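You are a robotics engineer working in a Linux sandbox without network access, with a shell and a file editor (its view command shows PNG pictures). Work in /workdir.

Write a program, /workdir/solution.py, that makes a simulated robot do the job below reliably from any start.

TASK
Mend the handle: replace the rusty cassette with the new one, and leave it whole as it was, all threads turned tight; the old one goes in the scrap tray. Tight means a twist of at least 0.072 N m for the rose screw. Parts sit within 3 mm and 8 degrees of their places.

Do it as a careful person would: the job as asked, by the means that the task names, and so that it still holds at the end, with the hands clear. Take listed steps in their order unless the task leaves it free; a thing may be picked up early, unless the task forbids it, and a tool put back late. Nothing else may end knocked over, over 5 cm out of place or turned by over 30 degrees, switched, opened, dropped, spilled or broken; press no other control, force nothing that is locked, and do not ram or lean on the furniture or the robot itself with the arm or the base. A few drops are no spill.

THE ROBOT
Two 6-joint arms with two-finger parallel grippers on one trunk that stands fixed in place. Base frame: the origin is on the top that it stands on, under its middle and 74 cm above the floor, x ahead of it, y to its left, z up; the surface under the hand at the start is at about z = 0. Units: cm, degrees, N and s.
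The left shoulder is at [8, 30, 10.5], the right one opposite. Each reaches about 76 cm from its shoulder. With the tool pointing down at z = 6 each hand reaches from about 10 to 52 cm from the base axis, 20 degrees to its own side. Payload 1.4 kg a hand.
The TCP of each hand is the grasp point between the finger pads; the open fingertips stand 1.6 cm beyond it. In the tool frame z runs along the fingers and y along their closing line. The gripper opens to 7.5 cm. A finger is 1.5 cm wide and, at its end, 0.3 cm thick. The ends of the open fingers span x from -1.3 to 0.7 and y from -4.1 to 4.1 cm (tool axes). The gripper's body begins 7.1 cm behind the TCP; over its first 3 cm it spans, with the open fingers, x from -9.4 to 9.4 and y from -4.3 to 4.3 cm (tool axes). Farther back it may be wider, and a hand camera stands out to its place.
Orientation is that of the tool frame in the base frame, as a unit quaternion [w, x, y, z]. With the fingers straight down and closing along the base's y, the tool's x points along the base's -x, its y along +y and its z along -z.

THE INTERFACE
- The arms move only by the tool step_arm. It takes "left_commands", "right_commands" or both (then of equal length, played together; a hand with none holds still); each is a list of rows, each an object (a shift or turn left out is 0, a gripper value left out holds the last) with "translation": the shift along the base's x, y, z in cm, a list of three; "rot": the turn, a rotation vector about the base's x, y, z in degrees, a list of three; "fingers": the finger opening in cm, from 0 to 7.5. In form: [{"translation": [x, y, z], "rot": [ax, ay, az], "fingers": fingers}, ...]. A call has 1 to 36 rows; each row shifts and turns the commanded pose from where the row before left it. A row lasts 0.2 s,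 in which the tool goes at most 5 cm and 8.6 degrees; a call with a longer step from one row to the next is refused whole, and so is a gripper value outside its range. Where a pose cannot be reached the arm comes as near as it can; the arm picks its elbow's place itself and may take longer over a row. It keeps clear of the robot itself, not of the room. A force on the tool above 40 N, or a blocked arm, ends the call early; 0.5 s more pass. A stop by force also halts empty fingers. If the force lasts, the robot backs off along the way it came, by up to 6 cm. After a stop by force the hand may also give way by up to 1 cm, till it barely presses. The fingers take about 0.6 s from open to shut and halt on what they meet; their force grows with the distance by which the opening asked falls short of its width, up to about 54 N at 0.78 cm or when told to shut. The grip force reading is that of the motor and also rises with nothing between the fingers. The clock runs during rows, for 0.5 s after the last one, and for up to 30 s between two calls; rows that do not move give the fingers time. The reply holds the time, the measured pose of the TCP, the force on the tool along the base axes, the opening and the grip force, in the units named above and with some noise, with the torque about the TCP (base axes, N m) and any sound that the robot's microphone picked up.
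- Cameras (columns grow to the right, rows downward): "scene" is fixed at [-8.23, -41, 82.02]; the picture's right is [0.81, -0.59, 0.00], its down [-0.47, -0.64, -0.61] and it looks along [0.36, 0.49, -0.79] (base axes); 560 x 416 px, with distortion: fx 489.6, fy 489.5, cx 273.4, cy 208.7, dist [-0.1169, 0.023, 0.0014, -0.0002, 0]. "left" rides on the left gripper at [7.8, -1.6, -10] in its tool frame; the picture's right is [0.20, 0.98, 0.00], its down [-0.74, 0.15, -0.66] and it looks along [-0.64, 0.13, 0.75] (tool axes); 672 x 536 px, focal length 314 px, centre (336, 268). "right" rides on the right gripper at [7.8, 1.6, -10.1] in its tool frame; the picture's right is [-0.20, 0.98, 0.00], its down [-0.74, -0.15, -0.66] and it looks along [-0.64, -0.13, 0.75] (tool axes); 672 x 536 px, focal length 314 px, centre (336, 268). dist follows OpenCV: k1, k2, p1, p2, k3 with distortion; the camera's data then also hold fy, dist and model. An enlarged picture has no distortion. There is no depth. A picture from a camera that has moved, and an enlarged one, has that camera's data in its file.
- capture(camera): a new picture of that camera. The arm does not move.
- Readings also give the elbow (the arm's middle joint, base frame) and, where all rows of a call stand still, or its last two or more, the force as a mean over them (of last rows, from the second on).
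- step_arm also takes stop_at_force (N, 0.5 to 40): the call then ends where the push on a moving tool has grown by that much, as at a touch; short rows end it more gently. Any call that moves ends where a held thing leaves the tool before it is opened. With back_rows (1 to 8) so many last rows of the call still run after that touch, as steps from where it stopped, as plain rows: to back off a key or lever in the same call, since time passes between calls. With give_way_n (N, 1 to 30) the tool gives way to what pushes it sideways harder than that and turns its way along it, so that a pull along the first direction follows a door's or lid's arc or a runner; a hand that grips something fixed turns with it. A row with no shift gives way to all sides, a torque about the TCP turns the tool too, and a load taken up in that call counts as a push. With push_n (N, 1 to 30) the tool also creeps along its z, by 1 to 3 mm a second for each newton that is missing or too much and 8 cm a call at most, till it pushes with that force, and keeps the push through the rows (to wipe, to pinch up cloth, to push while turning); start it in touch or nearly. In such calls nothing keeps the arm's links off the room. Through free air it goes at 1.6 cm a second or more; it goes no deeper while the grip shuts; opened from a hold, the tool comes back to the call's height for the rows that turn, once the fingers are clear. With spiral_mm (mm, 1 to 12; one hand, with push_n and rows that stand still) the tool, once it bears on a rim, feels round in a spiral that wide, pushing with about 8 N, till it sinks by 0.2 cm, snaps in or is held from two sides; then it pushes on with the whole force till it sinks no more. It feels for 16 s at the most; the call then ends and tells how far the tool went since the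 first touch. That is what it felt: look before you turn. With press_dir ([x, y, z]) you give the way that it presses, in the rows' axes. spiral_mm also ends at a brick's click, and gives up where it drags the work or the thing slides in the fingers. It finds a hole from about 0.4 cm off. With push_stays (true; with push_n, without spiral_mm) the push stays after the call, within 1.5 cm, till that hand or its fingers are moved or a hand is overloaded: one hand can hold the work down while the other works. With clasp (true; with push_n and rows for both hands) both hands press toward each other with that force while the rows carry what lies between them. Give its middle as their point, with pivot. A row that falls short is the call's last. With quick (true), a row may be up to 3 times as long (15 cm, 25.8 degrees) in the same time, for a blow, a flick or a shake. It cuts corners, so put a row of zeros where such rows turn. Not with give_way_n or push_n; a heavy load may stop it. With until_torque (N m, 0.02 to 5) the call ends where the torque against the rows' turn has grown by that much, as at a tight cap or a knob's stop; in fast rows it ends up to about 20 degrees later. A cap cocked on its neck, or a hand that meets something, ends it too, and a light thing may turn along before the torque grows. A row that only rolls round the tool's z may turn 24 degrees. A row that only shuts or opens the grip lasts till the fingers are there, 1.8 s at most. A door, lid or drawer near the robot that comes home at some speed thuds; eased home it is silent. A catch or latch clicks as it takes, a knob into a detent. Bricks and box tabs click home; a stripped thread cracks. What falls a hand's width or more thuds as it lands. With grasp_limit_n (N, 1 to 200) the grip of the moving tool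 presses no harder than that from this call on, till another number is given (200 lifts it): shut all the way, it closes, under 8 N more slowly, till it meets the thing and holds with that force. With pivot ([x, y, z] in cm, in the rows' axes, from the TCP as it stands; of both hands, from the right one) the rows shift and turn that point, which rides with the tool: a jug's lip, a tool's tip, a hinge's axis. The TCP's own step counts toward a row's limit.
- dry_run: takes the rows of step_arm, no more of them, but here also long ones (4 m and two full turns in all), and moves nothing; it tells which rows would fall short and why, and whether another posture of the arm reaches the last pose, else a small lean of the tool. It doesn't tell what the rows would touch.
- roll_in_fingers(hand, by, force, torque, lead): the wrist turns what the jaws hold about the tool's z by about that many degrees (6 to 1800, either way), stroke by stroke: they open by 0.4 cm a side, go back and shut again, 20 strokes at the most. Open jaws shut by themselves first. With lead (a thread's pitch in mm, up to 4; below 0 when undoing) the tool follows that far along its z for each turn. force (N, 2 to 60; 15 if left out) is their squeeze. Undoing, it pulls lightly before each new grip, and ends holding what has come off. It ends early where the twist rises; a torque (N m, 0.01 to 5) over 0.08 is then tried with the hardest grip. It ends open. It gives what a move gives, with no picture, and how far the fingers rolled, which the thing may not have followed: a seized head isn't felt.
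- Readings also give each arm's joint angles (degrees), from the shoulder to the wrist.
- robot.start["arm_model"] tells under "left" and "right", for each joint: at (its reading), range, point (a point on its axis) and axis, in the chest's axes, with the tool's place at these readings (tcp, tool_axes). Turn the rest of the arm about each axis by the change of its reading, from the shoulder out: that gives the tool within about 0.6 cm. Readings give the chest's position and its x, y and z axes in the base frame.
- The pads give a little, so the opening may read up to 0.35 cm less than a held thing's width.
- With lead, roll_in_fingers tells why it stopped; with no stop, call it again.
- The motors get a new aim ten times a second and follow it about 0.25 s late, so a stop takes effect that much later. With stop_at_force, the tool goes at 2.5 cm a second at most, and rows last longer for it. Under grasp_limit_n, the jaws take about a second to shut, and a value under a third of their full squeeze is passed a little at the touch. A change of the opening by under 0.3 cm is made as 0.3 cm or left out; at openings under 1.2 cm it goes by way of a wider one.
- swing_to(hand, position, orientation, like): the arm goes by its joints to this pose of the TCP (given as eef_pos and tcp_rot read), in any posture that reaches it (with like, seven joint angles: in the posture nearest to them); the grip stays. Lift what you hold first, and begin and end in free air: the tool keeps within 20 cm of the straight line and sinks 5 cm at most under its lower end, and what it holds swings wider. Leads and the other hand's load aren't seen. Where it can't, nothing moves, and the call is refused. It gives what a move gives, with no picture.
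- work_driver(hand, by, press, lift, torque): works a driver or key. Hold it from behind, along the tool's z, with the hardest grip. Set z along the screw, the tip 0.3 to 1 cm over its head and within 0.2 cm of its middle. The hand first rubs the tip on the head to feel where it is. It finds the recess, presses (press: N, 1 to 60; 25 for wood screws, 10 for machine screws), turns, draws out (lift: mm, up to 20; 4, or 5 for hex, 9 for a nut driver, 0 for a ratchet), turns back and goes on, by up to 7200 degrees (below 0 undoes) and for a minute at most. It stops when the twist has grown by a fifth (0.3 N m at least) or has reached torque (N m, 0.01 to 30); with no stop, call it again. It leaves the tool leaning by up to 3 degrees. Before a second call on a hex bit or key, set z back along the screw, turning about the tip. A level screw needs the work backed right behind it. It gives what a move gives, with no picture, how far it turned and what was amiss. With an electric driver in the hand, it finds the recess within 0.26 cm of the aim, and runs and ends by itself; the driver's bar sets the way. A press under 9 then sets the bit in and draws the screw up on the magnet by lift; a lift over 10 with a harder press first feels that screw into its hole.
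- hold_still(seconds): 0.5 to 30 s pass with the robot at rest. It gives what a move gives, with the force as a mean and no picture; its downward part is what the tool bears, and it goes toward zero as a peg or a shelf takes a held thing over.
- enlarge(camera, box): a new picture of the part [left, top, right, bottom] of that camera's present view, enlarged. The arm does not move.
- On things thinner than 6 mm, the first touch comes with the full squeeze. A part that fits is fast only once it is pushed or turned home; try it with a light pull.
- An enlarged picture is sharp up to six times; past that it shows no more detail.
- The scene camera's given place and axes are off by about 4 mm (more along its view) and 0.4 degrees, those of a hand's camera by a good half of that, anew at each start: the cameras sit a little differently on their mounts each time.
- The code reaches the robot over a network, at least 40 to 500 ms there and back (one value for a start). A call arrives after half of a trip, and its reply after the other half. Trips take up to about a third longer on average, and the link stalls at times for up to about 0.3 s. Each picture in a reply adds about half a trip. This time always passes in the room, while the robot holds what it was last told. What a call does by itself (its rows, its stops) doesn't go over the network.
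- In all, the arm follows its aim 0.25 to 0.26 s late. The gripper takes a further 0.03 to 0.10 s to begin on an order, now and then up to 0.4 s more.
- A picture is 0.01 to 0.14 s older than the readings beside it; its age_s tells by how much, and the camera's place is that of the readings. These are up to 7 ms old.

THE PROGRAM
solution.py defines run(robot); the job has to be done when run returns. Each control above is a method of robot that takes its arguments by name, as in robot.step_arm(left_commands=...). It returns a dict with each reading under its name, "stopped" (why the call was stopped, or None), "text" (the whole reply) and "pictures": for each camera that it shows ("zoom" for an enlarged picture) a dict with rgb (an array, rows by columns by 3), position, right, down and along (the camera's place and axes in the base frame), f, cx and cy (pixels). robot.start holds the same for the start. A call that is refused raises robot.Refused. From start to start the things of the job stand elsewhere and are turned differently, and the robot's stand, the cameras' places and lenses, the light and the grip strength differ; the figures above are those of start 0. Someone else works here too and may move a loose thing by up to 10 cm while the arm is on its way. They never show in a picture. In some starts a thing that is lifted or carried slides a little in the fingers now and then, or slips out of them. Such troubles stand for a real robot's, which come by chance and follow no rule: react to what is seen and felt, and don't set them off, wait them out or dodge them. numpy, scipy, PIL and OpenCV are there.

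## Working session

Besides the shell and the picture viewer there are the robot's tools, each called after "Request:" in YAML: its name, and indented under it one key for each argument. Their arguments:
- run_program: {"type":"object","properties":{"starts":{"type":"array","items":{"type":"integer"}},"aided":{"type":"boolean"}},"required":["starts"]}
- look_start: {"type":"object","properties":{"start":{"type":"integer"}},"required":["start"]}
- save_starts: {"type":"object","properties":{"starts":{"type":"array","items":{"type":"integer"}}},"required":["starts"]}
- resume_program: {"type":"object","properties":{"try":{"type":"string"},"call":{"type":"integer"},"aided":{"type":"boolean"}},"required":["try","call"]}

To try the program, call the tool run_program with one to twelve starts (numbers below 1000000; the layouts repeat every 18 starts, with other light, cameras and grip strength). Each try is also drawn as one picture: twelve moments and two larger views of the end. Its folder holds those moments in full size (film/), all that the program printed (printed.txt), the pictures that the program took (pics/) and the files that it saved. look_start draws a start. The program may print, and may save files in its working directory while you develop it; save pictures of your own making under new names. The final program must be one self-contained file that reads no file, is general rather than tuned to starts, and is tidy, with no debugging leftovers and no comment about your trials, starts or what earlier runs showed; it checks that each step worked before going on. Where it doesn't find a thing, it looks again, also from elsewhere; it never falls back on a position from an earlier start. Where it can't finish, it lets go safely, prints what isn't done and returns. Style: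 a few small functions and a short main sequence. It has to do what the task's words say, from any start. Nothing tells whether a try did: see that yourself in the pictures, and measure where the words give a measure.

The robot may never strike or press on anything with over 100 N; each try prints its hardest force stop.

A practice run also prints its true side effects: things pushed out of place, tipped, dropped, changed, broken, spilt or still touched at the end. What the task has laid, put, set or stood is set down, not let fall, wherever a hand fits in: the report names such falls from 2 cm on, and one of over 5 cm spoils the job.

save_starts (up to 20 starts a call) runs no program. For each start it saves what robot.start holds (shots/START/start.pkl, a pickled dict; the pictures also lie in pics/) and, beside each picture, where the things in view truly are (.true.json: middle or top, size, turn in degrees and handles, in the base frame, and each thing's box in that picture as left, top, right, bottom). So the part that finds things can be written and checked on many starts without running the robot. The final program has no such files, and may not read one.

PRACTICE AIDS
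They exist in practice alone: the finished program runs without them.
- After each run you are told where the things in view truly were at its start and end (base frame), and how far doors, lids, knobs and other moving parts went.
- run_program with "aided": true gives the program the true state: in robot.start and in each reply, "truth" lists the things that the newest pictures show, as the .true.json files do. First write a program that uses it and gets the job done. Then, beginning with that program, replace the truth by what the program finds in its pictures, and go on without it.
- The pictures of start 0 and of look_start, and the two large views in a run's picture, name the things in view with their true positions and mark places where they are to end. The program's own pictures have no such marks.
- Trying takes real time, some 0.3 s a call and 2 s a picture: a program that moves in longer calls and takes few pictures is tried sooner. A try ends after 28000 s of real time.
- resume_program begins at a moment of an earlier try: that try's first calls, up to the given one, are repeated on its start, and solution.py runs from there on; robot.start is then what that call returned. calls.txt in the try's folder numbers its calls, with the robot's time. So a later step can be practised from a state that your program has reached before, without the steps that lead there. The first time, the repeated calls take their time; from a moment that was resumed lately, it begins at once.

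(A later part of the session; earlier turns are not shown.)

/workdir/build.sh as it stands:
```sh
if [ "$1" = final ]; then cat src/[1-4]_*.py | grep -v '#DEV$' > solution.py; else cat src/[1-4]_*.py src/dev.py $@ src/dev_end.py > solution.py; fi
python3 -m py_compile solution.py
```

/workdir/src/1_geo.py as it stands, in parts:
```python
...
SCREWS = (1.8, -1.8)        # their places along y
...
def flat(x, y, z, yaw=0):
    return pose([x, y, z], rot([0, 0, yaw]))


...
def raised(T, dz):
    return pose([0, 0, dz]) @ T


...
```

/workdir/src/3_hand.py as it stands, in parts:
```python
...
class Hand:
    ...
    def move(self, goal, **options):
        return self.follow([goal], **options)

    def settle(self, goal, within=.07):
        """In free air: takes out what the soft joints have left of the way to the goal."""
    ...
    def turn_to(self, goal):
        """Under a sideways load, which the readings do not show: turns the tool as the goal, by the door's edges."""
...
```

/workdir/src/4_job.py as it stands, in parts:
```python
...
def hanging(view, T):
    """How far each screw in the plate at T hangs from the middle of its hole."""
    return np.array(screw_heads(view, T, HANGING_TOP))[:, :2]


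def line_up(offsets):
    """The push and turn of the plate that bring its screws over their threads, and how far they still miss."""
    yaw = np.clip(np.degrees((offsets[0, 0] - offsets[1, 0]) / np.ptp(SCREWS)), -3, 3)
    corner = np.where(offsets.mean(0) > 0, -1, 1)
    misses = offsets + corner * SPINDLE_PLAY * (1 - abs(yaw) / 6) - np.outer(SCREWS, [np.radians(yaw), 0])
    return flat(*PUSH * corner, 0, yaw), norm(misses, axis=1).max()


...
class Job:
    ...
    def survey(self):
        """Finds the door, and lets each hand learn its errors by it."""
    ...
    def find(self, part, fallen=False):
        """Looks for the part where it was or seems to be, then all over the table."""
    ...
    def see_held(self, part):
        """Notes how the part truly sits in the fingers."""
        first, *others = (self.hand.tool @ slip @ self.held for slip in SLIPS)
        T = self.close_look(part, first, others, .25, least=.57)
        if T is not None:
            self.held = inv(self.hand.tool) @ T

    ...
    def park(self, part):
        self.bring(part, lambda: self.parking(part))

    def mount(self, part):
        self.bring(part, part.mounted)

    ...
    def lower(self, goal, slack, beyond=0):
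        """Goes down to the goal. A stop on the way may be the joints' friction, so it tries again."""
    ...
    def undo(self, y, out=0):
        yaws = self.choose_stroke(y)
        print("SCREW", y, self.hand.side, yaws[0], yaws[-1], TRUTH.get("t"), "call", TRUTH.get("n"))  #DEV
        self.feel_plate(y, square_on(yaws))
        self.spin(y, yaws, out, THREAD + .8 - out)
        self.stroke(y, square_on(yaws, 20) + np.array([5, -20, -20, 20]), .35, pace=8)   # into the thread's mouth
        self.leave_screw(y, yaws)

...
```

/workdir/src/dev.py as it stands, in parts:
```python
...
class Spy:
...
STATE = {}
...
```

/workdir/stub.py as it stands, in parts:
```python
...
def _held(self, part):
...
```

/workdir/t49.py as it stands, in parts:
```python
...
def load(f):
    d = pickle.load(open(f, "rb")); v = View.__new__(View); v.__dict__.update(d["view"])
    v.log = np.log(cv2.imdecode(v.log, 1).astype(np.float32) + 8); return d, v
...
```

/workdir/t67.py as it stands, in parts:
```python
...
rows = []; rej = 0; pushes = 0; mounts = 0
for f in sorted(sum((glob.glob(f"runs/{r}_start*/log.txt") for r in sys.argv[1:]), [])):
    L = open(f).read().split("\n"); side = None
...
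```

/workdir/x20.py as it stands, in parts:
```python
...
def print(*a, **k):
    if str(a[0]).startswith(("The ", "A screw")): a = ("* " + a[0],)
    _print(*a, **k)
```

Request:
run_program:
  starts: [0,1,3,4,5,6,7,9,10,12,13,16]
  aided: true

```text
start 0: the program ran to its end; ended at 1408 s after 862 calls; force stops 0; side effects: none; picture: runs/123_start0/film.png
truly, at the start (base frame, cm): rose cover middle [23.0, -12.5, 4.8], turned -90.0 degrees; door lever middle [23.0, -7.6, 8.1], turned -90.0 degrees; handle scrap top [33.6, 15.8, 0.4], turned -76.0 degrees; scrap tray middle [33.6, 15.8, 1.1], turned -76.0 degrees; door handle leaflet middle [54.1, 4.1, 13.3], turned -96.0 degrees; cross screwdriver middle [12.7, 7.0, 1.5], turned -109.0 degrees
truly, at the end (base frame, cm): new cassette middle [23.0, -12.5, 4.0], turned -90.0 degrees; rose plate middle [23.0, -12.5, 4.9], turned -91.0 degrees; rose screw middle [23.0, -10.7, 4.7], turned 177.0 degrees; rose screw middle [23.0, -14.3, 4.7], turned -29.0 degrees; rose cover middle [19.0, -5.4, 4.8], turned -90.0 degrees; door lever middle [17.5, -15.5, 2.8], turned -90.0 degrees; rusty cassette middle [32.8, 16.5, 0.9], turned -60.0 degrees; handle scrap top [33.6, 15.8, 0.4], turned -76.0 degrees; cross screwdriver middle [12.7, 7.0, 1.5], turned -109.0 degrees; scrap tray middle [33.6, 15.8, 1.1], turned -76.0 degrees; door handle leaflet middle [54.1, 4.1, 13.3], turned -96.0 degrees
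RESULT ended 1406.1

start 1: the program ran to its end; ended at 1147 s after 798 calls; force stops 0; side effects: none; picture: runs/123_start1/film.png
truly, at the start (base frame, cm): new cassette middle [22.5, -20.5, 0.5], turned 69.0 degrees; rose cover middle [28.0, -2.5, 4.8], turned -90.0 degrees; door lever middle [28.0, 2.4, 8.1], turned -90.0 degrees; handle scrap top [38.5, 27.8, 0.4], turned -76.0 degrees; scrap tray middle [38.5, 27.8, 1.1], turned -76.0 degrees; cross screwdriver middle [19.6, 22.6, 1.5], turned -113.0 degrees; door handle leaflet middle [57.5, -4.6, 13.3], turned -97.0 degrees
truly, at the end (base frame, cm): new cassette middle [28.0, -2.5, 4.0], turned 90.0 degrees; rose plate middle [28.0, -2.5, 4.9], turned 90.0 degrees; rose screw middle [28.0, -4.3, 4.7], turned 38.0 degrees; rose screw middle [28.0, -0.7, 4.7], turned 2.0 degrees; rose cover middle [24.0, 4.6, 4.8], turned -90.0 degrees; door lever middle [22.4, -5.8, 2.8], turned -90.0 degrees; rusty cassette middle [37.4, 28.3, 0.9], turned 0.0 degrees; handle scrap top [38.4, 28.2, 0.4], turned -77.0 degrees; cross screwdriver middle [19.6, 22.6, 1.5], turned -113.0 degrees; door handle leaflet middle [57.5, -4.6, 13.3], turned -97.0 degrees; scrap tray middle [38.4, 28.2, 1.1], turned -77.0 degrees
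RESULT ended 1146.5

start 3: the program ran to its end; ended at 1250 s after 822 calls; force stops 0; side effects: none; picture: runs/123_start3/film.png
truly, at the start (base frame, cm): new cassette middle [31.5, -44.4, 0.5], turned -88.0 degrees; rose cover middle [23.0, -17.5, 4.8], turned -90.0 degrees; door lever middle [23.0, -12.6, 8.1], turned -90.0 degrees; scrap tray middle [31.2, 17.5, 1.1], turned -98.0 degrees; door handle leaflet middle [53.7, -8.4, 13.3], turned -101.0 degrees; cross screwdriver middle [11.0, 10.6, 1.5], turned -94.0 degrees
truly, at the end (base frame, cm): new cassette middle [23.0, -17.5, 4.0], turned -90.0 degrees; rose plate middle [23.0, -17.5, 4.9], turned -90.0 degrees; rose screw middle [23.0, -15.7, 4.7], turned -27.0 degrees; rose screw middle [23.0, -19.3, 4.7], turned 36.0 degrees; rose cover middle [18.9, -10.6, 4.8], turned -90.0 degrees; door lever middle [17.4, -20.7, 2.8], turned -90.0 degrees; rusty cassette middle [29.6, 18.0, 0.9], turned -30.0 degrees; scrap tray middle [31.2, 17.5, 1.1], turned -98.0 degrees; cross screwdriver middle [11.0, 10.6, 1.5], turned -94.0 degrees; door handle leaflet middle [53.7, -8.4, 13.3], turned -101.0 degrees
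RESULT ended 1249.1

start 4: the program ran to its end; ended at 1424 s after 927 calls; force stops 0; side effects: none; picture: runs/123_start4/film.png
truly, at the start (base frame, cm): new cassette middle [13.8, -6.8, 0.5], turned -51.0 degrees; rose cover middle [28.0, -2.5, 4.8], turned -90.0 degrees; door lever middle [28.0, 2.4, 8.1], turned -90.0 degrees; handle scrap top [36.3, 20.9, 0.4], turned -111.0 degrees; scrap tray middle [36.3, 20.9, 1.1], turned -111.0 degrees; cross screwdriver middle [21.3, 31.2, 1.5], turned -109.0 degrees; door handle leaflet middle [57.9, 0.4, 13.3], turned -80.0 degrees
truly, at the end (base frame, cm): new cassette middle [28.0, -2.5, 4.0], turned -90.0 degrees; rose plate middle [28.0, -2.5, 4.9], turned -90.0 degrees; rose screw middle [28.0, -0.7, 4.7], turned -140.0 degrees; rose screw middle [28.0, -4.3, 4.7], turned 49.0 degrees; rose cover middle [24.1, 4.6, 4.8], turned -90.0 degrees; door lever middle [33.8, -5.6, 2.8], turned -92.0 degrees; rusty cassette middle [35.7, 21.1, 0.9], turned -120.0 degrees; handle scrap top [36.3, 20.9, 0.4], turned -111.0 degrees; cross screwdriver middle [21.3, 31.2, 1.5], turned -109.0 degrees; scrap tray middle [36.3, 20.9, 1.1], turned -111.0 degrees; door handle leaflet middle [57.9, 0.4, 13.3], turned -80.0 degrees
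RESULT ended 1423.1

start 5: the program ran to its end; ended at 1099 s after 736 calls; force stops 0; side effects: none; picture: runs/123_start5/film.png
truly, at the start (base frame, cm): new cassette middle [19.7, -23.1, 0.5], turned -162.0 degrees; rose cover middle [33.0, -7.5, 4.8], turned -90.0 degrees; door lever middle [33.0, -2.6, 8.1], turned -90.0 degrees; handle scrap top [46.1, 24.4, 0.4], turned -105.0 degrees; scrap tray middle [46.1, 24.4, 1.1], turned -105.0 degrees; door handle leaflet middle [65.0, -11.7, 13.3], turned -97.0 degrees
truly, at the end (base frame, cm): new cassette middle [33.0, -7.5, 4.0], turned -90.0 degrees; rose plate middle [33.0, -7.5, 4.9], turned -89.0 degrees; rose screw middle [33.0, -5.7, 4.7], turned -110.0 degrees; rose screw middle [33.0, -9.3, 4.7], turned 71.0 degrees; rose cover middle [28.9, -0.5, 4.8], turned -90.0 degrees; door lever middle [27.4, -10.7, 2.8], turned -90.0 degrees; rusty cassette middle [45.2, 24.6, 0.9], turned -30.0 degrees; handle scrap top [46.1, 24.4, 0.4], turned -105.0 degrees; cross screwdriver middle [20.1, 12.4, 1.5], turned -58.0 degrees; door handle leaflet middle [65.0, -11.7, 13.3], turned -97.0 degrees; scrap tray middle [46.1, 24.4, 1.1], turned -105.0 degrees
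RESULT ended 1097.8

start 6: the program ran to its end; ended at 994 s after 686 calls; force stops 0; side effects: none; picture: runs/123_start6/film.png
truly, at the start (base frame, cm): new cassette middle [45.7, -30.2, 0.5], turned 122.0 degrees; rose cover middle [33.0, -7.5, 4.8], turned -90.0 degrees; door lever middle [33.0, -2.6, 8.1], turned -90.0 degrees; handle scrap top [47.9, 10.0, 0.4], turned -84.0 degrees; cross screwdriver middle [21.7, 20.5, 1.5], turned -128.0 degrees; scrap tray middle [47.9, 10.0, 1.1], turned -84.0 degrees; door handle leaflet middle [68.7, -3.9, 13.3], turned -92.0 degrees
truly, at the end (base frame, cm): new cassette middle [33.0, -7.5, 4.0], turned 90.0 degrees; rose plate middle [33.0, -7.5, 4.9], turned -90.0 degrees; rose screw middle [33.0, -5.7, 4.7], turned 96.0 degrees; rose screw middle [33.0, -9.3, 4.7], turned 73.0 degrees; rose cover middle [28.8, -0.6, 4.8], turned -90.0 degrees; door lever middle [27.5, -10.6, 2.8], turned -90.0 degrees; rusty cassette middle [47.3, 10.7, 0.9], turned -60.0 degrees; handle scrap top [47.9, 10.0, 0.4], turned -84.0 degrees; scrap tray middle [47.9, 10.0, 1.1], turned -84.0 degrees; cross screwdriver middle [21.7, 20.5, 1.5], turned -128.0 degrees; door handle leaflet middle [68.7, -3.9, 13.3], turned -92.0 degrees
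RESULT ended 993.2

start 7: the program ran to its end; ended at 1540 s after 948 calls; force stops 0; side effects: none; picture: runs/123_start7/film.png
truly, at the start (base frame, cm): new cassette middle [17.6, -20.1, 0.5], turned 5.0 degrees; rose cover middle [33.0, -7.5, 4.8], turned -90.0 degrees; door lever middle [33.0, -2.6, 8.1], turned -90.0 degrees; handle scrap top [45.1, 23.2, 0.4], turned -109.0 degrees; scrap tray middle [45.1, 23.2, 1.1], turned -109.0 degrees; cross screwdriver middle [18.9, 16.7, 1.5], turned -115.0 degrees; door handle leaflet middle [64.3, -7.8, 13.3], turned -86.0 degrees
truly, at the end (base frame, cm): new cassette middle [33.0, -7.5, 4.0], turned 90.0 degrees; rose plate middle [33.0, -7.5, 4.9], turned 90.0 degrees; rose screw middle [33.0, -9.3, 4.7], turned -104.0 degrees; rose screw middle [33.0, -5.7, 4.7], turned -174.0 degrees; rose cover middle [28.9, -0.5, 4.8], turned -90.0 degrees; door lever middle [27.5, -10.6, 2.8], turned -90.0 degrees; rusty cassette middle [44.2, 23.2, 0.9], turned -30.0 degrees; handle scrap top [45.1, 23.2, 0.4], turned -109.0 degrees; cross screwdriver middle [18.9, 16.7, 1.5], turned -115.0 degrees; door handle leaflet middle [64.3, -7.8, 13.3], turned -86.0 degrees; scrap tray middle [45.1, 23.2, 1.1], turned -109.0 degrees
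RESULT ended 1538.8

start 9: the program ran to its end; ended at 1241 s after 756 calls; force stops 0; side effects: none; picture: runs/123_start9/film.png
truly, at the start (base frame, cm): new cassette middle [31.0, -16.8, 0.5], turned 157.0 degrees; rose cover middle [33.0, -7.5, 4.8], turned -90.0 degrees; door lever middle [33.0, -2.6, 8.1], turned -90.0 degrees; handle scrap top [41.6, 19.9, 0.4], turned -116.0 degrees; scrap tray middle [41.6, 19.9, 1.1], turned -116.0 degrees; cross screwdriver middle [26.9, 26.5, 1.5], turned -66.0 degrees; door handle leaflet middle [61.3, 6.0, 13.3], turned -90.0 degrees
truly, at the end (base frame, cm): new cassette middle [33.0, -7.5, 4.0], turned 90.0 degrees; rose plate middle [33.0, -7.5, 4.9], turned -90.0 degrees; rose screw middle [33.0, -5.7, 4.7], turned 33.0 degrees; rose screw middle [33.0, -9.3, 4.7], turned 82.0 degrees; rose cover middle [34.8, 5.4, 4.8], turned -110.0 degrees; door lever middle [38.6, -10.7, 2.8], turned -90.0 degrees; rusty cassette middle [40.7, 20.2, 0.9], turned -60.0 degrees; handle scrap top [41.6, 19.9, 0.4], turned -116.0 degrees; cross screwdriver middle [26.9, 26.5, 1.5], turned -66.0 degrees; scrap tray middle [41.6, 19.9, 1.1], turned -116.0 degrees; door handle leaflet middle [61.3, 6.0, 13.3], turned -90.0 degrees
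RESULT ended 1239.9

start 10: the program ran to its end; ended at 1519 s after 1020 calls; force stops 0; side effects: none; picture: runs/123_start10/film.png
truly, at the start (base frame, cm): new cassette middle [16.9, -7.6, 0.5], turned 165.0 degrees; rose cover middle [33.0, -12.5, 4.8], turned -90.0 degrees; door lever middle [33.0, -7.6, 8.1], turned -90.0 degrees; handle scrap top [43.0, 19.4, 0.4], turned -69.0 degrees; scrap tray middle [43.0, 19.4, 1.1], turned -69.0 degrees; cross screwdriver middle [26.5, 20.7, 1.5], turned -103.0 degrees; door handle leaflet middle [64.8, -12.9, 13.3], turned -83.0 degrees
truly, at the end (base frame, cm): new cassette middle [33.0, -12.5, 4.0], turned 90.0 degrees; rose plate middle [33.0, -12.5, 4.9], turned -90.0 degrees; rose screw middle [33.0, -10.7, 4.7], turned 166.0 degrees; rose screw middle [33.0, -14.3, 4.7], turned 104.0 degrees; rose cover middle [28.9, -5.5, 4.8], turned -60.0 degrees; door lever middle [27.5, -15.7, 2.8], turned -90.0 degrees; rusty cassette middle [42.1, 19.7, 0.9], turned -61.0 degrees; handle scrap top [43.0, 19.4, 0.4], turned -69.0 degrees; cross screwdriver middle [26.5, 20.7, 1.5], turned -103.0 degrees; door handle leaflet middle [64.8, -12.9, 13.3], turned -83.0 degrees; scrap tray middle [43.0, 19.4, 1.1], turned -69.0 degrees
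RESULT ended 1518.2

start 12: the program ran to its end; ended at 1293 s after 942 calls; force stops 0; side effects: none; picture: runs/123_start12/film.png
truly, at the start (base frame, cm): new cassette middle [32.7, -25.4, 0.5], turned -123.0 degrees; rose cover middle [23.0, -22.5, 4.8], turned -90.0 degrees; door lever middle [23.0, -17.6, 8.1], turned -90.0 degrees; handle scrap top [33.5, 0.7, 0.4], turned -90.0 degrees; door handle leaflet middle [57.0, -5.0, 13.3], turned -84.0 degrees; scrap tray middle [33.5, 0.7, 1.1], turned -90.0 degrees; cross screwdriver middle [15.1, 4.8, 1.5], turned -84.0 degrees
truly, at the end (base frame, cm): new cassette middle [23.0, -22.5, 4.0], turned -89.0 degrees; rose plate middle [29.5, -27.9, 3.9], turned -135.0 degrees; rose screw middle [22.0, 2.4, 0.3], turned 41.0 degrees; rose screw middle [28.0, -29.1, 3.3], turned 26.0 degrees; rose cover middle [18.9, -15.6, 4.8], turned -60.0 degrees; door lever middle [17.3, -25.6, 2.8], turned -90.0 degrees; rusty cassette middle [32.8, 0.0, 0.9], turned -60.0 degrees; handle scrap top [33.3, 0.7, 0.4], turned -90.0 degrees; scrap tray middle [33.3, 0.7, 1.1], turned -90.0 degrees; door handle leaflet middle [57.0, -5.0, 13.3], turned -84.0 degrees; cross screwdriver middle [15.1, 4.8, 1.5], turned -84.0 degrees
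RESULT failed the screws do not hang rightly in the plate 1292.9

start 13: the program ran to its end; ended at 1151 s after 789 calls; force stops 0; side effects: none; picture: runs/123_start13/film.png
truly, at the start (base frame, cm): new cassette middle [19.1, -21.5, 0.5], turned -31.0 degrees; rose cover middle [33.0, -17.5, 4.8], turned -90.0 degrees; door lever middle [33.0, -12.6, 8.1], turned -90.0 degrees; handle scrap top [41.1, 14.9, 0.4], turned -70.0 degrees; scrap tray middle [41.1, 14.9, 1.1], turned -70.0 degrees; cross screwdriver middle [25.4, 8.9, 1.5], turned -102.0 degrees; door handle leaflet middle [64.3, -5.1, 13.3], turned -91.0 degrees
truly, at the end (base frame, cm): new cassette middle [33.0, -17.5, 4.0], turned -90.0 degrees; rose plate middle [33.0, -17.5, 4.9], turned -90.0 degrees; rose screw middle [33.0, -15.7, 4.7], turned -177.0 degrees; rose screw middle [33.0, -19.3, 4.7], turned 29.0 degrees; rose cover middle [29.0, -10.5, 4.8], turned -60.0 degrees; door lever middle [38.7, -20.6, 2.8], turned -90.0 degrees; rusty cassette middle [40.7, 14.5, 0.9], turned -60.0 degrees; handle scrap top [41.1, 14.9, 0.4], turned -70.0 degrees; cross screwdriver middle [25.4, 8.9, 1.5], turned -102.0 degrees; door handle leaflet middle [64.3, -5.1, 13.3], turned -91.0 degrees; scrap tray middle [41.1, 14.9, 1.1], turned -70.0 degrees
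RESULT ended 1149.9

start 16: the program ran to its end; ended at 1425 s after 816 calls; force stops 0; side effects: none; picture: runs/123_start16/film.png
truly, at the start (base frame, cm): new cassette middle [38.4, -22.4, 0.5], turned 113.0 degrees; rose cover middle [33.0, 2.5, 4.8], turned -90.0 degrees; door lever middle [33.0, 7.4, 8.1], turned -90.0 degrees; handle scrap top [49.2, 31.5, 0.4], turned -104.0 degrees; scrap tray middle [49.2, 31.5, 1.1], turned -104.0 degrees; cross screwdriver middle [20.4, 26.7, 1.5], turned -63.0 degrees; door handle leaflet middle [60.8, -1.0, 13.3], turned -98.0 degrees
truly, at the end (base frame, cm): new cassette middle [33.0, 2.5, 4.0], turned 90.0 degrees; rose plate middle [33.0, 2.5, 4.9], turned 90.0 degrees; rose screw middle [33.0, 0.7, 4.7], turned -119.0 degrees; rose screw middle [33.0, 4.3, 4.7], turned -111.0 degrees; rose cover middle [33.0, 14.2, 4.8], turned -30.0 degrees; door lever middle [27.4, -0.5, 2.8], turned -91.0 degrees; rusty cassette middle [48.2, 31.4, 0.9], turned 0.0 degrees; handle scrap top [49.2, 31.5, 0.4], turned -104.0 degrees; door handle leaflet middle [60.8, -1.0, 13.3], turned -98.0 degrees; cross screwdriver middle [20.4, 26.7, 1.5], turned -63.0 degrees; scrap tray middle [49.2, 31.5, 1.1], turned -104.0 degrees
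RESULT ended 1423.9
```

```bash
cd /workdir; export OMP_NUM_THREADS=1; python3 t67.py 123 | cut -c1-200; grep -H -E "^\* " runs/123_start*/log.txt | sed 's/runs\/123_//; s/\/log.txt//' | cut -c1-120 | sort | uniq -c
```

```text
60 landings 57 ok; mounts 58 rejected in hand 15 pushes 56
flipped [np.int64(14), np.int64(24)] tilt [0. 0. 0. 0.] miss [20.   28.5  35.25 45.  ]
123/12 r [ 25.   0.   8. -25.] [-0.4  0.4] [0.   0.   0.27] 0.044 [ 0.39 -0.38] [-0.01  0.02  0.1 ] MISS0
123/13 r [ 8.  8. 33.  8.] [-0.4 -0.4] [ 0.   0.  -0.4] 0.034 [0.4  0.38] [-0.07  0.13 -0.07] MISS1
123/3 r [-25.   8.  -8.   0.] [ 0.4 -0.4] [ 0.    0.   -0.27] 0.044 [-0.36  0.36] [ 0.17 -0.    0.01] MISS1
      4 start10:* The plate: its screws do not hang right.
      1 start12:* The plate: a screw has missed its thread.
      1 start12:* The plate: its screws do not hang right.
      1 start12:* The plate: something is in the way down.
      1 start13:* The plate: a screw has missed its thread.
      2 start16:* The plate: its screws do not hang right.
      2 start1:* The plate: its screws do not hang right.
      1 start1:* The rusty cassette: the tray has moved.
      1 start3:* The plate: a screw has missed its thread.
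      2 start4:* The plate: its screws do not hang right.
      4 start7:* The plate: its screws do not hang right.
      1 start9:* The new cassette: it has slid in the fingers.
```

```bash
cd /workdir && grep -n -E "^   (HANG|pushed|OWN|stop|HEARD)|^PLAN plate|^\* |^HEADS|^LIFT|^=== STEP|^truly|^drop|^lift" runs/123_start12/log.txt | cut -c1-230 | tail -70
```

```text
206:   pushed 1.56 0.002 [ 0.03 -0.07] [-0.02  0.03  0.02]
209:   HANG [  9. -17.] [ 42. -66.] 0.031
210:PLAN plate right yaw -15 lean 0 653.9 call 385
222:   OWN [-25.   0.] [  9. -42.] trim [0.4 0.4] [ 0.    0.   -0.54] miss 0.046
223:* The plate: its screws do not hang right.
232:   HANG [-33.  -8.] [ -8. -25.] 0.034
237:   pushed 1.67 0.046 [ 0.   -0.02] [-0.03  0.07 -0.01]
239:   pushed 1.59 -0.003 [-0.04 -0.04] [-0.03  0.07 -0.02]
242:   HANG [-17.   8.] [-58. -42.] 0.044
247:   pushed 1.67 0.039 [-0.03 -0.  ] [ 0.   -0.09 -0.05]
249:   pushed 1.6 -0.01 [-0.04 -0.05] [ 0.   -0.07 -0.05]
252:   HANG [-26. -42.] [-50. -50.] 0.013
253:PLAN plate right yaw -15 lean 0 744.4 call 456
265:   OWN [-50. -58.] [-33. -42.] trim [0.4 0.4] [ 0.    0.   -0.27] miss 0.02
269:* The plate: something is in the way down.
276:   OWN [-42. -50.] [-33. -42.] trim [0.4 0.4] [ 0.    0.   -0.14] miss 0.011
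284:   OWN [-33. -42.] [-42. -42.] trim [0.4 0.4] [0.   0.   0.14] miss 0.003
291:drop           [([0.0, 0.0, 4.0], 0, 3.5, -90.0), ([0.0, 0.0, 6.3], 0, 5.8, -90.0), ([0.0, 1.8, 5.6], 0, 4.2, 33.0), ([0.0, -1.8, 5.6], 0, 4.2, 89.0)] [-1.  -1.4 -2. ]
295:HEADS 6.2 [array([0.02, 0.01, 0.  ]), array([0.03, 0.02, 0.  ])]
296:truly          [([0.0, 0.0, 4.0], 0, 3.5, -90.0), ([0.0, 0.0, 4.9], 0, 4.5, -90.0), ([0.0, 1.8, 4.7], 0, 3.3, 33.0), ([0.0, -1.8, 4.7], 0, 3.3, 89.0)] [0.9 0.  0.2]
297:=== STEP 12 bring after call 519 t 817.6
298:PLAN plate right yaw 30 lean 0 817.6 call 519
304:LIFT [0.0, 0.4]
315:=== STEP 13 mount_plate after call 548 t 854.4
318:   HANG [ -8. -33.] [-41. -33.] 0.012
319:PLAN plate right yaw -15 lean 0 857.4 call 553
331:   OWN [-25. -16.] [-42.  -8.] trim [0.4 0.4] [0.   0.   0.27] miss 0.031
338:   OWN [-33. -17.] [-33.  -8.] trim [0.4 0.4] [0. 0. 0.] miss 0.033
342:drop           [([0.0, 0.0, 4.0], 0, 3.5, -90.0), ([0.0, 0.0, 6.2], 0, 5.8, -90.0), ([0.0, 1.8, 5.6], 0, 4.1, 33.0), ([0.0, -1.8, 5.6], 0, 4.1, 89.0)] [ 0.2 -0.4 -0.5]
346:HEADS 6.2 [array([0.03, 0.  , 0.  ]), array([0.03, 0.01, 0.  ])]
347:truly          [([0.0, 0.0, 4.0], 0, 3.5, -90.0), ([0.0, 0.0, 4.9], 0, 4.5, -90.0), ([0.0, 1.8, 4.7], 0, 3.3, 34.0), ([0.0, -1.8, 4.7], 0, 3.3, 90.0)] [0.6 0.1 0.9]
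348:=== STEP 14 bring after call 598 t 907.9
349:PLAN plate right yaw 45 lean 0 907.9 call 598
355:LIFT [-0.4, 0.4]
366:=== STEP 15 mount_plate after call 628 t 946.8
369:   HANG [ 83. -17.] [ 25. -41.] 0.026
370:PLAN plate right yaw -15 lean 0 949.4 call 633
382:   OWN [ 58. -25.] [ 42. -42.] trim [-0.4  0.4] [0.   0.   0.25] miss 0.018
391:   OWN [25.  0.] [  8. -25.] trim [-0.4  0.4] [0.   0.   0.27] miss 0.044
396:drop           [([0.0, 0.0, 4.0], 0, 3.5, -90.0), ([0.0, 0.0, 6.1], 0, 5.6, -90.0), ([0.0, 1.9, 5.4], 0, 4.0, 35.0), ([0.0, -1.8, 5.4], 0, 4.0, 90.0)] [ 0.8 -1.2 -0.7]
397:   stop: stopped in row 2 (right hand): the force on the tool changed by as much as was a [-0.02 -0.01  6.35]
401:HEADS 6.2 [array([nan, nan, nan]), array([0.02, 0.01, 0.  ])]
402:truly          [([0.0, 0.0, 4.0], 0, 3.5, -89.0), ([0.0, 0.0, 4.9], 0, 4.5, -89.0), ([0.0, -1.8, 4.7], 0, 3.3, 90.0)] [0.5 0.7 0.7]
403:* The plate: a screw has missed its thread.
404:PLAN plate right yaw 45 lean 0 1000.5 call 681
410:LIFT [0.0, 0.4]
426:   HANG [-175. -217.] [-158.  -41.] 0.22
431:   pushed 1.67 -0.01 [ 0.21 -0.22] [ 0.    0.04 -0.  ]
434:   HANG [-167. -217.] [-167.  -42.] 0.218
439:   pushed 1.67 -0.026 [ 0.22 -0.19] [-0.17 -0.03  0.09]
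442:   HANG [-167. -216.] [-175.  -33.] 0.221
447:   pushed 1.67 -0.014 [ 0.22 -0.21] [0.03 0.02 0.03]
450:   HANG [-158. -217.] [-175.  -33.] 0.22
455:   pushed 1.67 -0.136 [-0.17  0.21] [-0.05 -0.05 -0.07]
458:   HANG [-167. -217.] [-166.  -41.] 0.218
463:   pushed 1.67 -0.034 [ 0.22 -0.18] [-0.    0.03 -0.02]
466:   HANG [-158. -217.] [-167.  -33.] 0.217
471:   pushed 1.67 -0.014 [ 0.23 -0.2 ] [ 0.11 -0.01 -0.05]
474:   HANG [-166. -217.] [-175.  -33.] 0.221
479:   pushed 1.67 -0.012 [ 0.22 -0.21] [-0.07 -0.03  0.03]
482:   HANG [-158. -209.] [-175.  -42.] 0.214
487:   pushed 1.67 -0.009 [ 0.22 -0.21] [0.05 0.09 0.01]
490:   HANG [-175. -217.] [-166.  -41.] 0.221
495:   pushed 1.67 -0.016 [ 0.21 -0.21] [-0.03  0.04 -0.01]
498:   HANG [-167. -217.] [-175.  -42.] 0.221
503:   pushed 1.67 -0.031 [ 0.23 -0.19] [-0.06  0.02  0.12]
506:   HANG [-167. -208.] [-167.  -42.] 0.211
511:   pushed 1.67 -0.022 [ 0.21 -0.2 ] [-0.   -0.02 -0.03]
514:   HANG [-175. -208.] [-150.  -42.] 0.212
519:   pushed 1.67 -0.033 [ 0.2  -0.19] [-0.03 -0.04 -0.07]
```

```bash
cd /workdir && cat > t72.py <<'E'
# parked -> stage 1 -> stage 2 offsets
import glob, re, sys, numpy as np
num = lambda s: np.array([float(x) for x in re.findall(r"-?\d+\.?\d*(?:e-?\d+)?|nan", s)])
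np.set_printoptions(precision=1, suppress=True, linewidth=200)
rows = []
for f in sorted(sum((glob.glob(f"runs/{r}_start*/log.txt") for r in sys.argv[1:]), [])):
    L = open(f).read().split("\n"); cur = None
    for i, l in enumerate(L):
        if l.startswith("   HANG"): cur = dict(run=f.split("/")[1].replace("_start", "/"), hang=num(l), own=[], rej=False, added=False, plan="")
        if cur is None: continue
        if l.startswith("PLAN plate") and not cur["own"]: cur["plan"] = l.split()[2][0] + " " + " ".join(l.split()[4:7:2])
        if l.startswith("   to ") and not cur["own"]: cur["to"] = " ".join(l.split("]")[1].split()[:3:2])
        if l.startswith("   OWN"):
            cur["own"].append(num(l))
            if not cur["added"]: rows.append(cur); cur["added"] = True
        if "do not hang right." in l: cur["rej"] = True
if __name__ == "__main__":
    for r in rows:
        if r["rej"]: print(r["run"], r["plan"], "|", r["to"], r["hang"][:4], *[o[:4] for o in r["own"]], r["own"][-1][-1])
    d1, d2 = [], []
    for r in rows:
        h = r["hang"][:4].reshape(2, 2); o = r["own"][0][:4].reshape(2, 2)
        d1.append(o - h)
        if len(r["own"]) == 2: d2.append((r["own"][1][:4].reshape(2, 2) - o) * np.sign(r["own"][0][4:6]))
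    d1, d2 = np.array(d1), np.array(d2)
    print(len(d1), "park->1", d1.mean((0, 1)), d1.std((0, 1)), "common", d1.mean(1).std(0), "diff", (d1[:, 0] - d1[:, 1]).std(0) / 2)
    print(len(d2), "1->2 along corner", d2.mean((0, 1)), d2.std((0, 1)), "common", d2.mean(1).std(0), "diff", (d2[:, 0] - d2[:, 1]).std(0) / 2)
    print(np.sort(d2.mean(1).ravel()).round())
E
python3 t72.py 123 | cut -c1-200
```

```text
123/1 l -29 0 | -180 15 [-42. -33. -34. -25.] [-42.   0. -33. -17.] [-25.   8. -25.  -8.] 0.05
123/1 l -30 0 | -180 15 [-42. -50. -25. -17.] [-50. -17. -25.   8.] [-42.  -8. -25.   8.] 0.046
123/10 r -59 0 | 0 -15 [-83. -41.  -0. -25.] [-92. -75.   8. -58.] 0.047
123/10 r -195 0 | 0 30 [-17. -25. -25. -50.] [ -8. -75.   0. -92.] 0.063
123/10 r -60 0 | 0 -15 [ 42. -58.  42. -25.] [ 33. -17.  67.  17.] 0.055
123/10 r -195 0 | 0 30 [ 33. -33.   0. -58.] [ 8. 25. -8.  0.] 0.054
123/12 r -15 0 | 0 30 [  9. -17.  42. -66.] [-25.   0.   9. -42.] 0.046
123/16 l -15 0 | -180 30 [-25. -33. -16. -33.] [-33. -25. -33. -17.] [ -8.   0. -17.   8.] 0.047
123/16 l -15 0 | -180 30 [-8.  8. 50. 50.] [ 0. 17. 25. 67.] [-17.   8.  17.  58.] 0.046
123/4 r 60 0 | 0 15 [ 25. -33.  33.  -8.] [  9. -17.  17.  42.] 0.062
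123/4 r 60 0 | 0 15 [42. 42. 25. 42.] [50. 67.  0. 83.] 0.049
123/7 r -75 0 | -180 -30 [ -8. -58. -42. -25.] [-25. -83. -42. -42.] [-17. -91. -42. -42.] 0.054
123/7 r -75 0 | -180 -30 [ -9.  33. -50.  50.] [-25.   8. -33.  33.] [ -8.  -9. -17.   8.] 0.054
123/7 r -75 0 | 0 -30 [-33. -33. -42. -33.] [-25.  -8. -25.   9.] 0.05
123/7 r -75 0 | -180 -30 [-50.  58. -17.   8.] [-50.  33. -34. -42.] 0.071
75 park->1 [-3.3  3.7] [14.7 21.8] common [10.7 20.5] diff [10.1  7.1]
65 1->2 along corner [6.  6.9] [9.3 9. ] common [8.2 8.3] diff [4.4 3.3]
[-4. -4. -4. -4. -4. -4. -4. -4. -4. -4. -0. -0.  0.  0.  0.  0.  0.  0.  0.  0.  0.  0.  0.  0.  0.  0.  0.  0.  0.  0.  0.  0.  0.  0.  0.  0.  0.  0.  0.  0.  0.  0.  0.  0.  0.  0.  0.  4.  4.
  4.  4.  4.  4.  4.  4.  4.  4.  4.  4.  4.  4.  4.  4.  4.  4.  4.  4.  4.  4.  4.  4.  4.  4.  4.  4.  4.  4.  4.  5.  5.  8.  8.  8.  8.  8.  8.  8.  8.  8.  8.  8.  8.  8.  8.  8.  8.  8.  8.
  9.  9.  9. 12. 12. 12. 12. 12. 12. 12. 12. 16. 16. 16. 16. 16. 16. 17. 20. 20. 20. 21. 21. 21. 25. 25. 25. 29. 29. 29. 30. 34.]
```

```bash
cd /workdir && cat t61.py | head -20; ls runs/123_start12 | grep -B4 -A2 last | head -30
```

```text
from t49 import *
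fs = sys.argv[2:]
ims = []
for f in fs:
    d, v = load(glob.glob(f"runs/{sys.argv[1]}/d{int(f):03d}_*.pkl")[0])
    ims.append(np.rint(255 * ((np.exp(v.log) - 8).clip(0, 255) / 255) ** .6).astype(np.uint8)[..., ::-1])
    print(f, d["tool"][:3, 3], d["side"])
while len(ims) % 3: ims.append(0 * ims[0])
cv2.imwrite("tmp/m.png", cv2.resize(np.vstack([np.hstack(ims[i:i + 3]) for i in range(0, len(ims), 3)]), None, fx=.7, fy=.7, interpolation=cv2.INTER_AREA))
d082_held.pkl
d083_held.pkl
d084_held.pkl
d085_held.pkl
d086_last.pkl
d087_down.pkl
d088_locate.pkl
--
d098_held.pkl
d099_held.pkl
d100_held.pkl
d101_held.pkl
d102_last.pkl
d103_down.pkl
d104_locate.pkl
--
d114_held.pkl
d115_held.pkl
d116_held.pkl
d117_held.pkl
d118_last.pkl
d119_down.pkl
d120_locate.pkl
```

```bash
cd /workdir && export OMP_NUM_THREADS=1; head -20 t49.py; cat > t73.py <<'E'
from t49 import *
import os
np.set_printoptions(precision=0, suppress=True, linewidth=200)
out = []
for f in sorted(glob.glob(f"runs/{sys.argv[1]}_start*/d*_last.pkl")):
    n = int(os.path.basename(f)[1:4]); o = []
    for k in (3, 2, 1):
        d, v = load(f"{os.path.dirname(f)}/d{n - k:03d}_held.pkl")
        if d["found"] is None: break
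        o.append(1000 * hanging(v, d["found"]))
    else:
        c = np.where(o[1].mean(0) > 0, -1, 1)
        out.append([(o[1] - o[0]).mean(0) * c, (o[2] - o[1]).mean(0) * c])
        m = [round(line_up(x / 1000)[1], 3) for x in o]
        if m[2] > .04: print(f[5:], *[x.ravel() for x in o], m)
out = np.array(out); np.set_printoptions(precision=1)
print(len(out), out.mean(0), out.std(0)); print(np.sort(out[:, 1].ravel()).round())
E
timeout 550 python3 t73.py 123 2>&1 | cut -c1-220
```

```text
import sys, glob, pickle, time, re
OFFLINE = 1
exec(open("src/1_geo.py").read() + open("src/2_see.py").read() + open("src/2_shape.py").read())
np.set_printoptions(precision=1, suppress=True, linewidth=200)
def load(f):
    d = pickle.load(open(f, "rb")); v = View.__new__(View); v.__dict__.update(d["view"])
    v.log = np.log(cv2.imdecode(v.log, 1).astype(np.float32) + 8); return d, v
def draw(v, part, Ts, name, T0):
    im = np.rint(255 * ((np.exp(v.log) - 8).clip(0, 255) / 255) ** .6).astype(np.uint8)[..., ::-1].copy()
    im = cv2.resize(im, None, fx=2, fy=2)
    for T, c in list(zip(Ts, [(0, 255, 0), (0, 0, 255), (255, 0, 0), (0, 255, 255)]))[::-1]:
        for p in v.project(apply(T, part.lines(v, T)[0])): cv2.circle(im, tuple(np.rint(2 * p + .5).astype(int).tolist()), 1, c, -1)
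    c = np.clip(2 * v.project(apply(T0, np.concatenate(part.bodies).mean(0))), 250, 2 * v.size - 250).astype(int)
    cv2.imwrite(name, im[c[1] - 250:c[1] + 250, c[0] - 250:c[0] + 250])
def first_wides(run, count=1):
    fs = sorted(glob.glob(f"runs/{run}/d*_*.pkl"), key=lambda f: int(re.search(r"/d(\d+)", f)[1]))
    k = len(fs) - 1
    while k > 0 and not (("held" in fs[k] or "locate" in fs[k]) and pickle.load(open(fs[k], "rb"))["found"] is not None and "114_start330" not in run): k -= 1
    return [f for f in fs[k:] if "wide" in f]
if __name__ == "__main__":
Traceback (most recent call last):
  File "/workdir/t73.py", line 10, in <module>
    o.append(1000 * hanging(v, d["found"]))
                    ^^^^^^^
NameError: name 'hanging' is not defined
```

```bash
cd /workdir && export OMP_NUM_THREADS=1; sed -i 's/^import os$/import os\nexec(open("src\/3_hand.py").read() + open("src\/4_job.py").read().split("def retried")[0])/' t73.py; timeout 550 python3 t73.py 123 2>&1 | cut -c1-220
```

```text
123_start0/d118_last.pkl [ 42. -41.   0. -25.] [ 17. -17. -25.  -8.] [ 17. -16. -25.   0.] [np.float64(0.018), np.float64(0.042), np.float64(0.048)]
123_start1/d063_last.pkl [-50. -16. -17.   0.] [-17.  17.   8.  25.] [ 0. 17.  8. 25.] [np.float64(0.037), np.float64(0.039), np.float64(0.042)]
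123_start12/d102_last.pkl [-25. -16. -42.  -8.] [-33. -17. -33.  -8.] [-33.   8. -33.   0.] [np.float64(0.031), np.float64(0.033), np.float64(0.041)]
123_start12/d118_last.pkl [ 58. -25.  42. -42.] [ 25.   0.   8. -25.] [ 17.   8.   9. -17.] [np.float64(0.018), np.float64(0.044), np.float64(0.054)]
123_start13/d049_last.pkl [  8. -42.  42. -33.] [  0. -33.  17. -17.] [  8. -25.  17.  -8.] [np.float64(0.013), np.float64(0.036), np.float64(0.041)]
123_start13/d094_last.pkl [  8. -17.  50.  -8.] [ 8.  8. 33.  8.] [ 0. -8. 25.  0.] [np.float64(0.028), np.float64(0.034), np.float64(0.045)]
123_start3/d069_last.pkl [-33.  33. -33.  42.] [-25.   8. -17.   8.] [-16.  -8.   0.  -8.] [np.float64(0.01), np.float64(0.036), np.float64(0.043)]
123_start3/d085_last.pkl [ -8. -25.  67. -33.] [-25.  -8.  42. -17.] [-33.  -8.  33.  -9.] [np.float64(0.007), np.float64(0.035), np.float64(0.041)]
123_start3/d117_last.pkl [-33.  25. -33.  33.] [-25.   8.  -8.   0.] [ -8.   0.  -8. -17.] [np.float64(0.017), np.float64(0.044), np.float64(0.051)]
123_start6/d058_last.pkl [-17.  16. -25.  50.] [-17.   0. -25.  42.] [ -8.  -8. -25.  33.] [np.float64(0.029), np.float64(0.043), np.float64(0.051)]
123_start7/d129_last.pkl [-25.  -8. -34.  -8.] [-25.   0. -25.   0.] [-25.  -8. -25.   0.] [np.float64(0.032), np.float64(0.043), np.float64(0.043)]
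60 [[4.6 4.5]
 [3.4 3.2]] [[8.6 9.2]
 [4.2 4.7]]
[-8. -5. -5. -4. -4. -4. -4. -4. -1. -1. -1. -0. -0. -0. -0. -0. -0. -0. -0. -0. -0. -0. -0. -0. -0. -0. -0. -0. -0. -0. -0. -0.  0. -0.  0. -0.  0.  0.  0.  0.  0.  0.  0.  0.  0.  0.  0.  0.  0.
  0.  0.  0.  1.  3.  3.  4.  4.  4.  4.  4.  4.  4.  4.  4.  4.  4.  4.  4.  4.  4.  4.  4.  4.  4.  4.  4.  4.  4.  4.  4.  4.  4.  4.  5.  5.  5.  5.  5.  5.  5.  8.  8.  8.  8.  8.  8.  8.  8.
  8.  8.  8.  8.  8.  8.  8.  8.  9.  9.  9.  9.  9.  9.  9. 12. 12. 12. 13. 13. 16. 17.]
```

```bash
cd /workdir
cat > x21.py <<'E'
def _lower(self, place):
    hand = self.hand
    def own():
        self.see_held(self.plate)
        return 1000 * hanging(self.view, hand.tool @ self.held)
    self.lower(raised(place, 3) @ inv(self.held), .3)
    o = own()
    for k in range(20):
        c = np.where(np.nan_to_num(o).mean(0) > 0, -1, 1); kind = (k + k // 4) % 4
        push = .28 if kind == 3 else .4
        goal = place @ flat(*push * c, 0) @ inv(self.held)
        if kind in (0, 3): self.lower(raised(goal, 2.4), .3) if 0 else hand.move(raised(goal, 2.3), speed=.3, stop_at_force=8)
        if kind == 1: hand.move(raised(goal, 3), speed=.04)
        if kind == 2: hand.move(raised(goal, 3), speed=1)
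        a = own(); f = hand.force
        hand.turn_to(goal)
        b = own()
        hand.move(raised(goal, 1.85 if kind in (0, 3) else 2.55), speed=1 if k % 8 < 4 else .1)
        d = own()
        hand.move(raised(place, 3) @ inv(self.held), speed=.3); hand.settle(raised(place, 3) @ inv(self.held))
        e = own()
        print("DRIFT", kind, int(k % 8 < 4), *c, *(np.array([a - o, b - a, d - b, e - d]).mean(1) * c).ravel().round(), *o.ravel().round())
        o = e
    raise Exception("end")
Job.lower_screws = _lower
def _run(robot):
    robot = Spy(robot); job = Job(robot); STATE["job"] = job
    job.survey(); job.find(job.new); job.find(job.tray)
    job.park(job.lever); job.park(job.cover); job.undo(SCREWS[0]); job.undo(SCREWS[1]); job.park(job.plate)
    job.mount(job.plate)
E
sh build.sh x21.py
```

```text
(no output)
```

Request:
run_program:
  starts: [3,12,13,1]
  aided: true

```text
start 3: the program ran to its end; ended at 1133 s after 527 calls; force stops 0; side effects: handle plate is still touched; picture: runs/124_start3/film.png
truly, at the start (base frame, cm): new cassette middle [31.5, -44.4, 0.5], turned -88.0 degrees; rose cover middle [23.0, -17.5, 4.8], turned -90.0 degrees; door lever middle [23.0, -12.6, 8.1], turned -90.0 degrees; scrap tray middle [31.2, 17.5, 1.1], turned -98.0 degrees; door handle leaflet middle [53.7, -8.4, 13.3], turned -101.0 degrees; cross screwdriver middle [11.0, 10.6, 1.5], turned -94.0 degrees
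truly, at the end (base frame, cm): new cassette middle [31.5, -44.4, 0.5], turned -88.0 degrees; rose plate middle [23.0, -17.5, 7.9], turned -91.0 degrees; rose screw middle [22.8, -15.7, 7.2], turned 20.0 degrees; rose screw middle [22.7, -19.4, 7.2], turned 54.0 degrees; rose cover middle [18.5, -9.9, 4.8], turned -87.0 degrees; door lever middle [17.4, -20.6, 2.8], turned -90.0 degrees; rusty cassette middle [23.0, -17.5, 4.0], turned -90.0 degrees; handle scrap top [31.2, 17.5, 0.4], turned -98.0 degrees; door handle leaflet middle [53.7, -8.4, 13.3], turned -101.0 degrees; scrap tray middle [31.2, 17.5, 1.1], turned -98.0 degrees; cross screwdriver middle [11.0, 10.6, 1.5], turned -94.0 degrees
RESULT CRASH Exception('end') 1132.5

start 12: the program ran to its end; ended at 1109 s after 567 calls; force stops 0; side effects: handle plate is still touched; picture: runs/124_start12/film.png
truly, at the start (base frame, cm): new cassette middle [32.7, -25.4, 0.5], turned -123.0 degrees; rose cover middle [23.0, -22.5, 4.8], turned -90.0 degrees; door lever middle [23.0, -17.6, 8.1], turned -90.0 degrees; handle scrap top [33.5, 0.7, 0.4], turned -90.0 degrees; door handle leaflet middle [57.0, -5.0, 13.3], turned -84.0 degrees; scrap tray middle [33.5, 0.7, 1.1], turned -90.0 degrees; cross screwdriver middle [15.1, 4.8, 1.5], turned -84.0 degrees
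truly, at the end (base frame, cm): new cassette middle [32.7, -25.4, 0.5], turned -123.0 degrees; rose plate middle [23.0, -22.5, 7.9], turned -91.0 degrees; rose screw middle [23.1, -20.8, 7.3], turned 71.0 degrees; rose screw middle [22.9, -24.3, 7.3], turned 45.0 degrees; rose cover middle [19.0, -15.6, 4.8], turned -60.0 degrees; door lever middle [17.3, -25.7, 2.8], turned -90.0 degrees; rusty cassette middle [23.0, -22.5, 4.0], turned -90.0 degrees; handle scrap top [33.5, 0.7, 0.4], turned -90.0 degrees; scrap tray middle [33.5, 0.7, 1.1], turned -90.0 degrees; cross screwdriver middle [15.1, 4.8, 1.5], turned -84.0 degrees; door handle leaflet middle [57.0, -5.0, 13.3], turned -84.0 degrees
RESULT CRASH Exception('end') 1108.5

start 13: the program ran to its end; ended at 1155 s after 574 calls; force stops 0; side effects: handle plate is still touched; picture: runs/124_start13/film.png
truly, at the start (base frame, cm): new cassette middle [19.1, -21.5, 0.5], turned -31.0 degrees; rose cover middle [33.0, -17.5, 4.8], turned -90.0 degrees; door lever middle [33.0, -12.6, 8.1], turned -90.0 degrees; handle scrap top [41.1, 14.9, 0.4], turned -70.0 degrees; scrap tray middle [41.1, 14.9, 1.1], turned -70.0 degrees; cross screwdriver middle [25.4, 8.9, 1.5], turned -102.0 degrees; door handle leaflet middle [64.3, -5.1, 13.3], turned -91.0 degrees
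truly, at the end (base frame, cm): new cassette middle [19.1, -21.5, 0.5], turned -31.0 degrees; rose plate middle [33.0, -17.5, 8.0], turned -91.0 degrees; rose screw middle [33.0, -15.7, 7.3], turned 174.0 degrees; rose screw middle [32.9, -19.3, 7.3], turned 43.0 degrees; rose cover middle [29.0, -10.4, 4.8], turned -60.0 degrees; door lever middle [38.7, -20.6, 2.8], turned -89.0 degrees; rusty cassette middle [33.0, -17.5, 4.0], turned -90.0 degrees; handle scrap top [41.1, 14.9, 0.4], turned -70.0 degrees; cross screwdriver middle [25.4, 8.9, 1.5], turned -102.0 degrees; door handle leaflet middle [64.3, -5.1, 13.3], turned -91.0 degrees; scrap tray middle [41.1, 14.9, 1.1], turned -70.0 degrees
RESULT CRASH Exception('end') 1154.7

start 1: the program ran to its end; ended at 1005 s after 556 calls; force stops 0; side effects: handle plate is still touched; picture: runs/124_start1/film.png
truly, at the start (base frame, cm): new cassette middle [22.5, -20.5, 0.5], turned 69.0 degrees; rose cover middle [28.0, -2.5, 4.8], turned -90.0 degrees; door lever middle [28.0, 2.4, 8.1], turned -90.0 degrees; handle scrap top [38.5, 27.8, 0.4], turned -76.0 degrees; scrap tray middle [38.5, 27.8, 1.1], turned -76.0 degrees; cross screwdriver middle [19.6, 22.6, 1.5], turned -113.0 degrees; door handle leaflet middle [57.5, -4.6, 13.3], turned -97.0 degrees
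truly, at the end (base frame, cm): new cassette middle [22.5, -20.5, 0.5], turned 69.0 degrees; rose plate middle [28.0, -2.5, 7.9], turned 89.0 degrees; rose screw middle [28.0, -4.3, 7.2], turned -28.0 degrees; rose screw middle [28.0, -0.7, 7.2], turned 9.0 degrees; rose cover middle [24.0, 4.5, 4.8], turned -89.0 degrees; door lever middle [22.4, -5.8, 2.8], turned -91.0 degrees; rusty cassette middle [28.0, -2.5, 4.0], turned -90.0 degrees; handle scrap top [38.5, 27.8, 0.4], turned -76.0 degrees; cross screwdriver middle [19.6, 22.6, 1.5], turned -113.0 degrees; door handle leaflet middle [57.5, -4.6, 13.3], turned -97.0 degrees; scrap tray middle [38.5, 27.8, 1.1], turned -76.0 degrees
RESULT CRASH Exception('end') 1005.2
```

```bash
cd /workdir; cat > t74.py <<'E'
import glob, sys, numpy as np
np.set_printoptions(precision=1, suppress=True, linewidth=200)
A = []
for f in sorted(glob.glob(f"runs/{sys.argv[1]}_start*/log.txt")):
    a = np.array([l.split()[1:] for l in open(f) if l.startswith("DRIFT")], float)
    if len(a): print(f, len(a), np.nanmean(a[:, 4:12], 0)); A.append(a)
A = np.concatenate(A)
print("cols: push, turn_to, descent, back")
for k in np.unique(A[:, 0]):
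    a = A[A[:, 0] == k][:, 4:12].reshape(-1, 4, 2); print(k, len(a), "mean", np.nanmean(a, (0, 2)), "rms", np.sqrt(np.nanmean(a ** 2, (0, 2))), "max", np.nanmax(a, (0, 2)), "sum3", np.nanmean(a[:, :3].sum(1)).round(1))
for k in (0, 1):
    a = A[A[:, 1] == k][:, 8:10]; print("fast descent", k, np.nanmean(a).round(1), np.nanstd(a).round(1))
E
python3 t74.py 124
```

```text
runs/124_start1/log.txt 20 [ 2.5  3.2  1.2  0.2  0.6  1.6 -0.2  0.1]
runs/124_start12/log.txt 20 [-0.1 -0.2 -0.5  0.2  1.9  0.  -1.3  0. ]
runs/124_start13/log.txt 20 [-0.7  0.1  1.1 -0.1  0.1 -0.9 -0.4  0.9]
runs/124_start3/log.txt 20 [-0.1  0.2  0.3  0.  -0.8  1.   0.5 -1. ]
cols: push, turn_to, descent, back
0.0 20 mean [1.3 0.7 0.7 0.2] rms [4.8 3.9 3.  3. ] max [21. 13.  8.  8.] sum3 2.7
1.0 20 mean [-0.4  0.6  0.6  0. ] rms [2.4 2.7 3.3 2.7] max [4. 5. 8. 8.] sum3 0.7
2.0 20 mean [ 1.1 -0.4  0.7 -1. ] rms [3.8 2.6 2.4 2.9] max [9. 5. 5. 8.] sum3 1.4
3.0 20 mean [ 0.5  0.3 -0.3  0.1] rms [3.4 2.7 2.5 2.3] max [9. 4. 8. 4.] sum3 0.5
fast descent 0 0.5 2.4
fast descent 1 0.4 3.0
```

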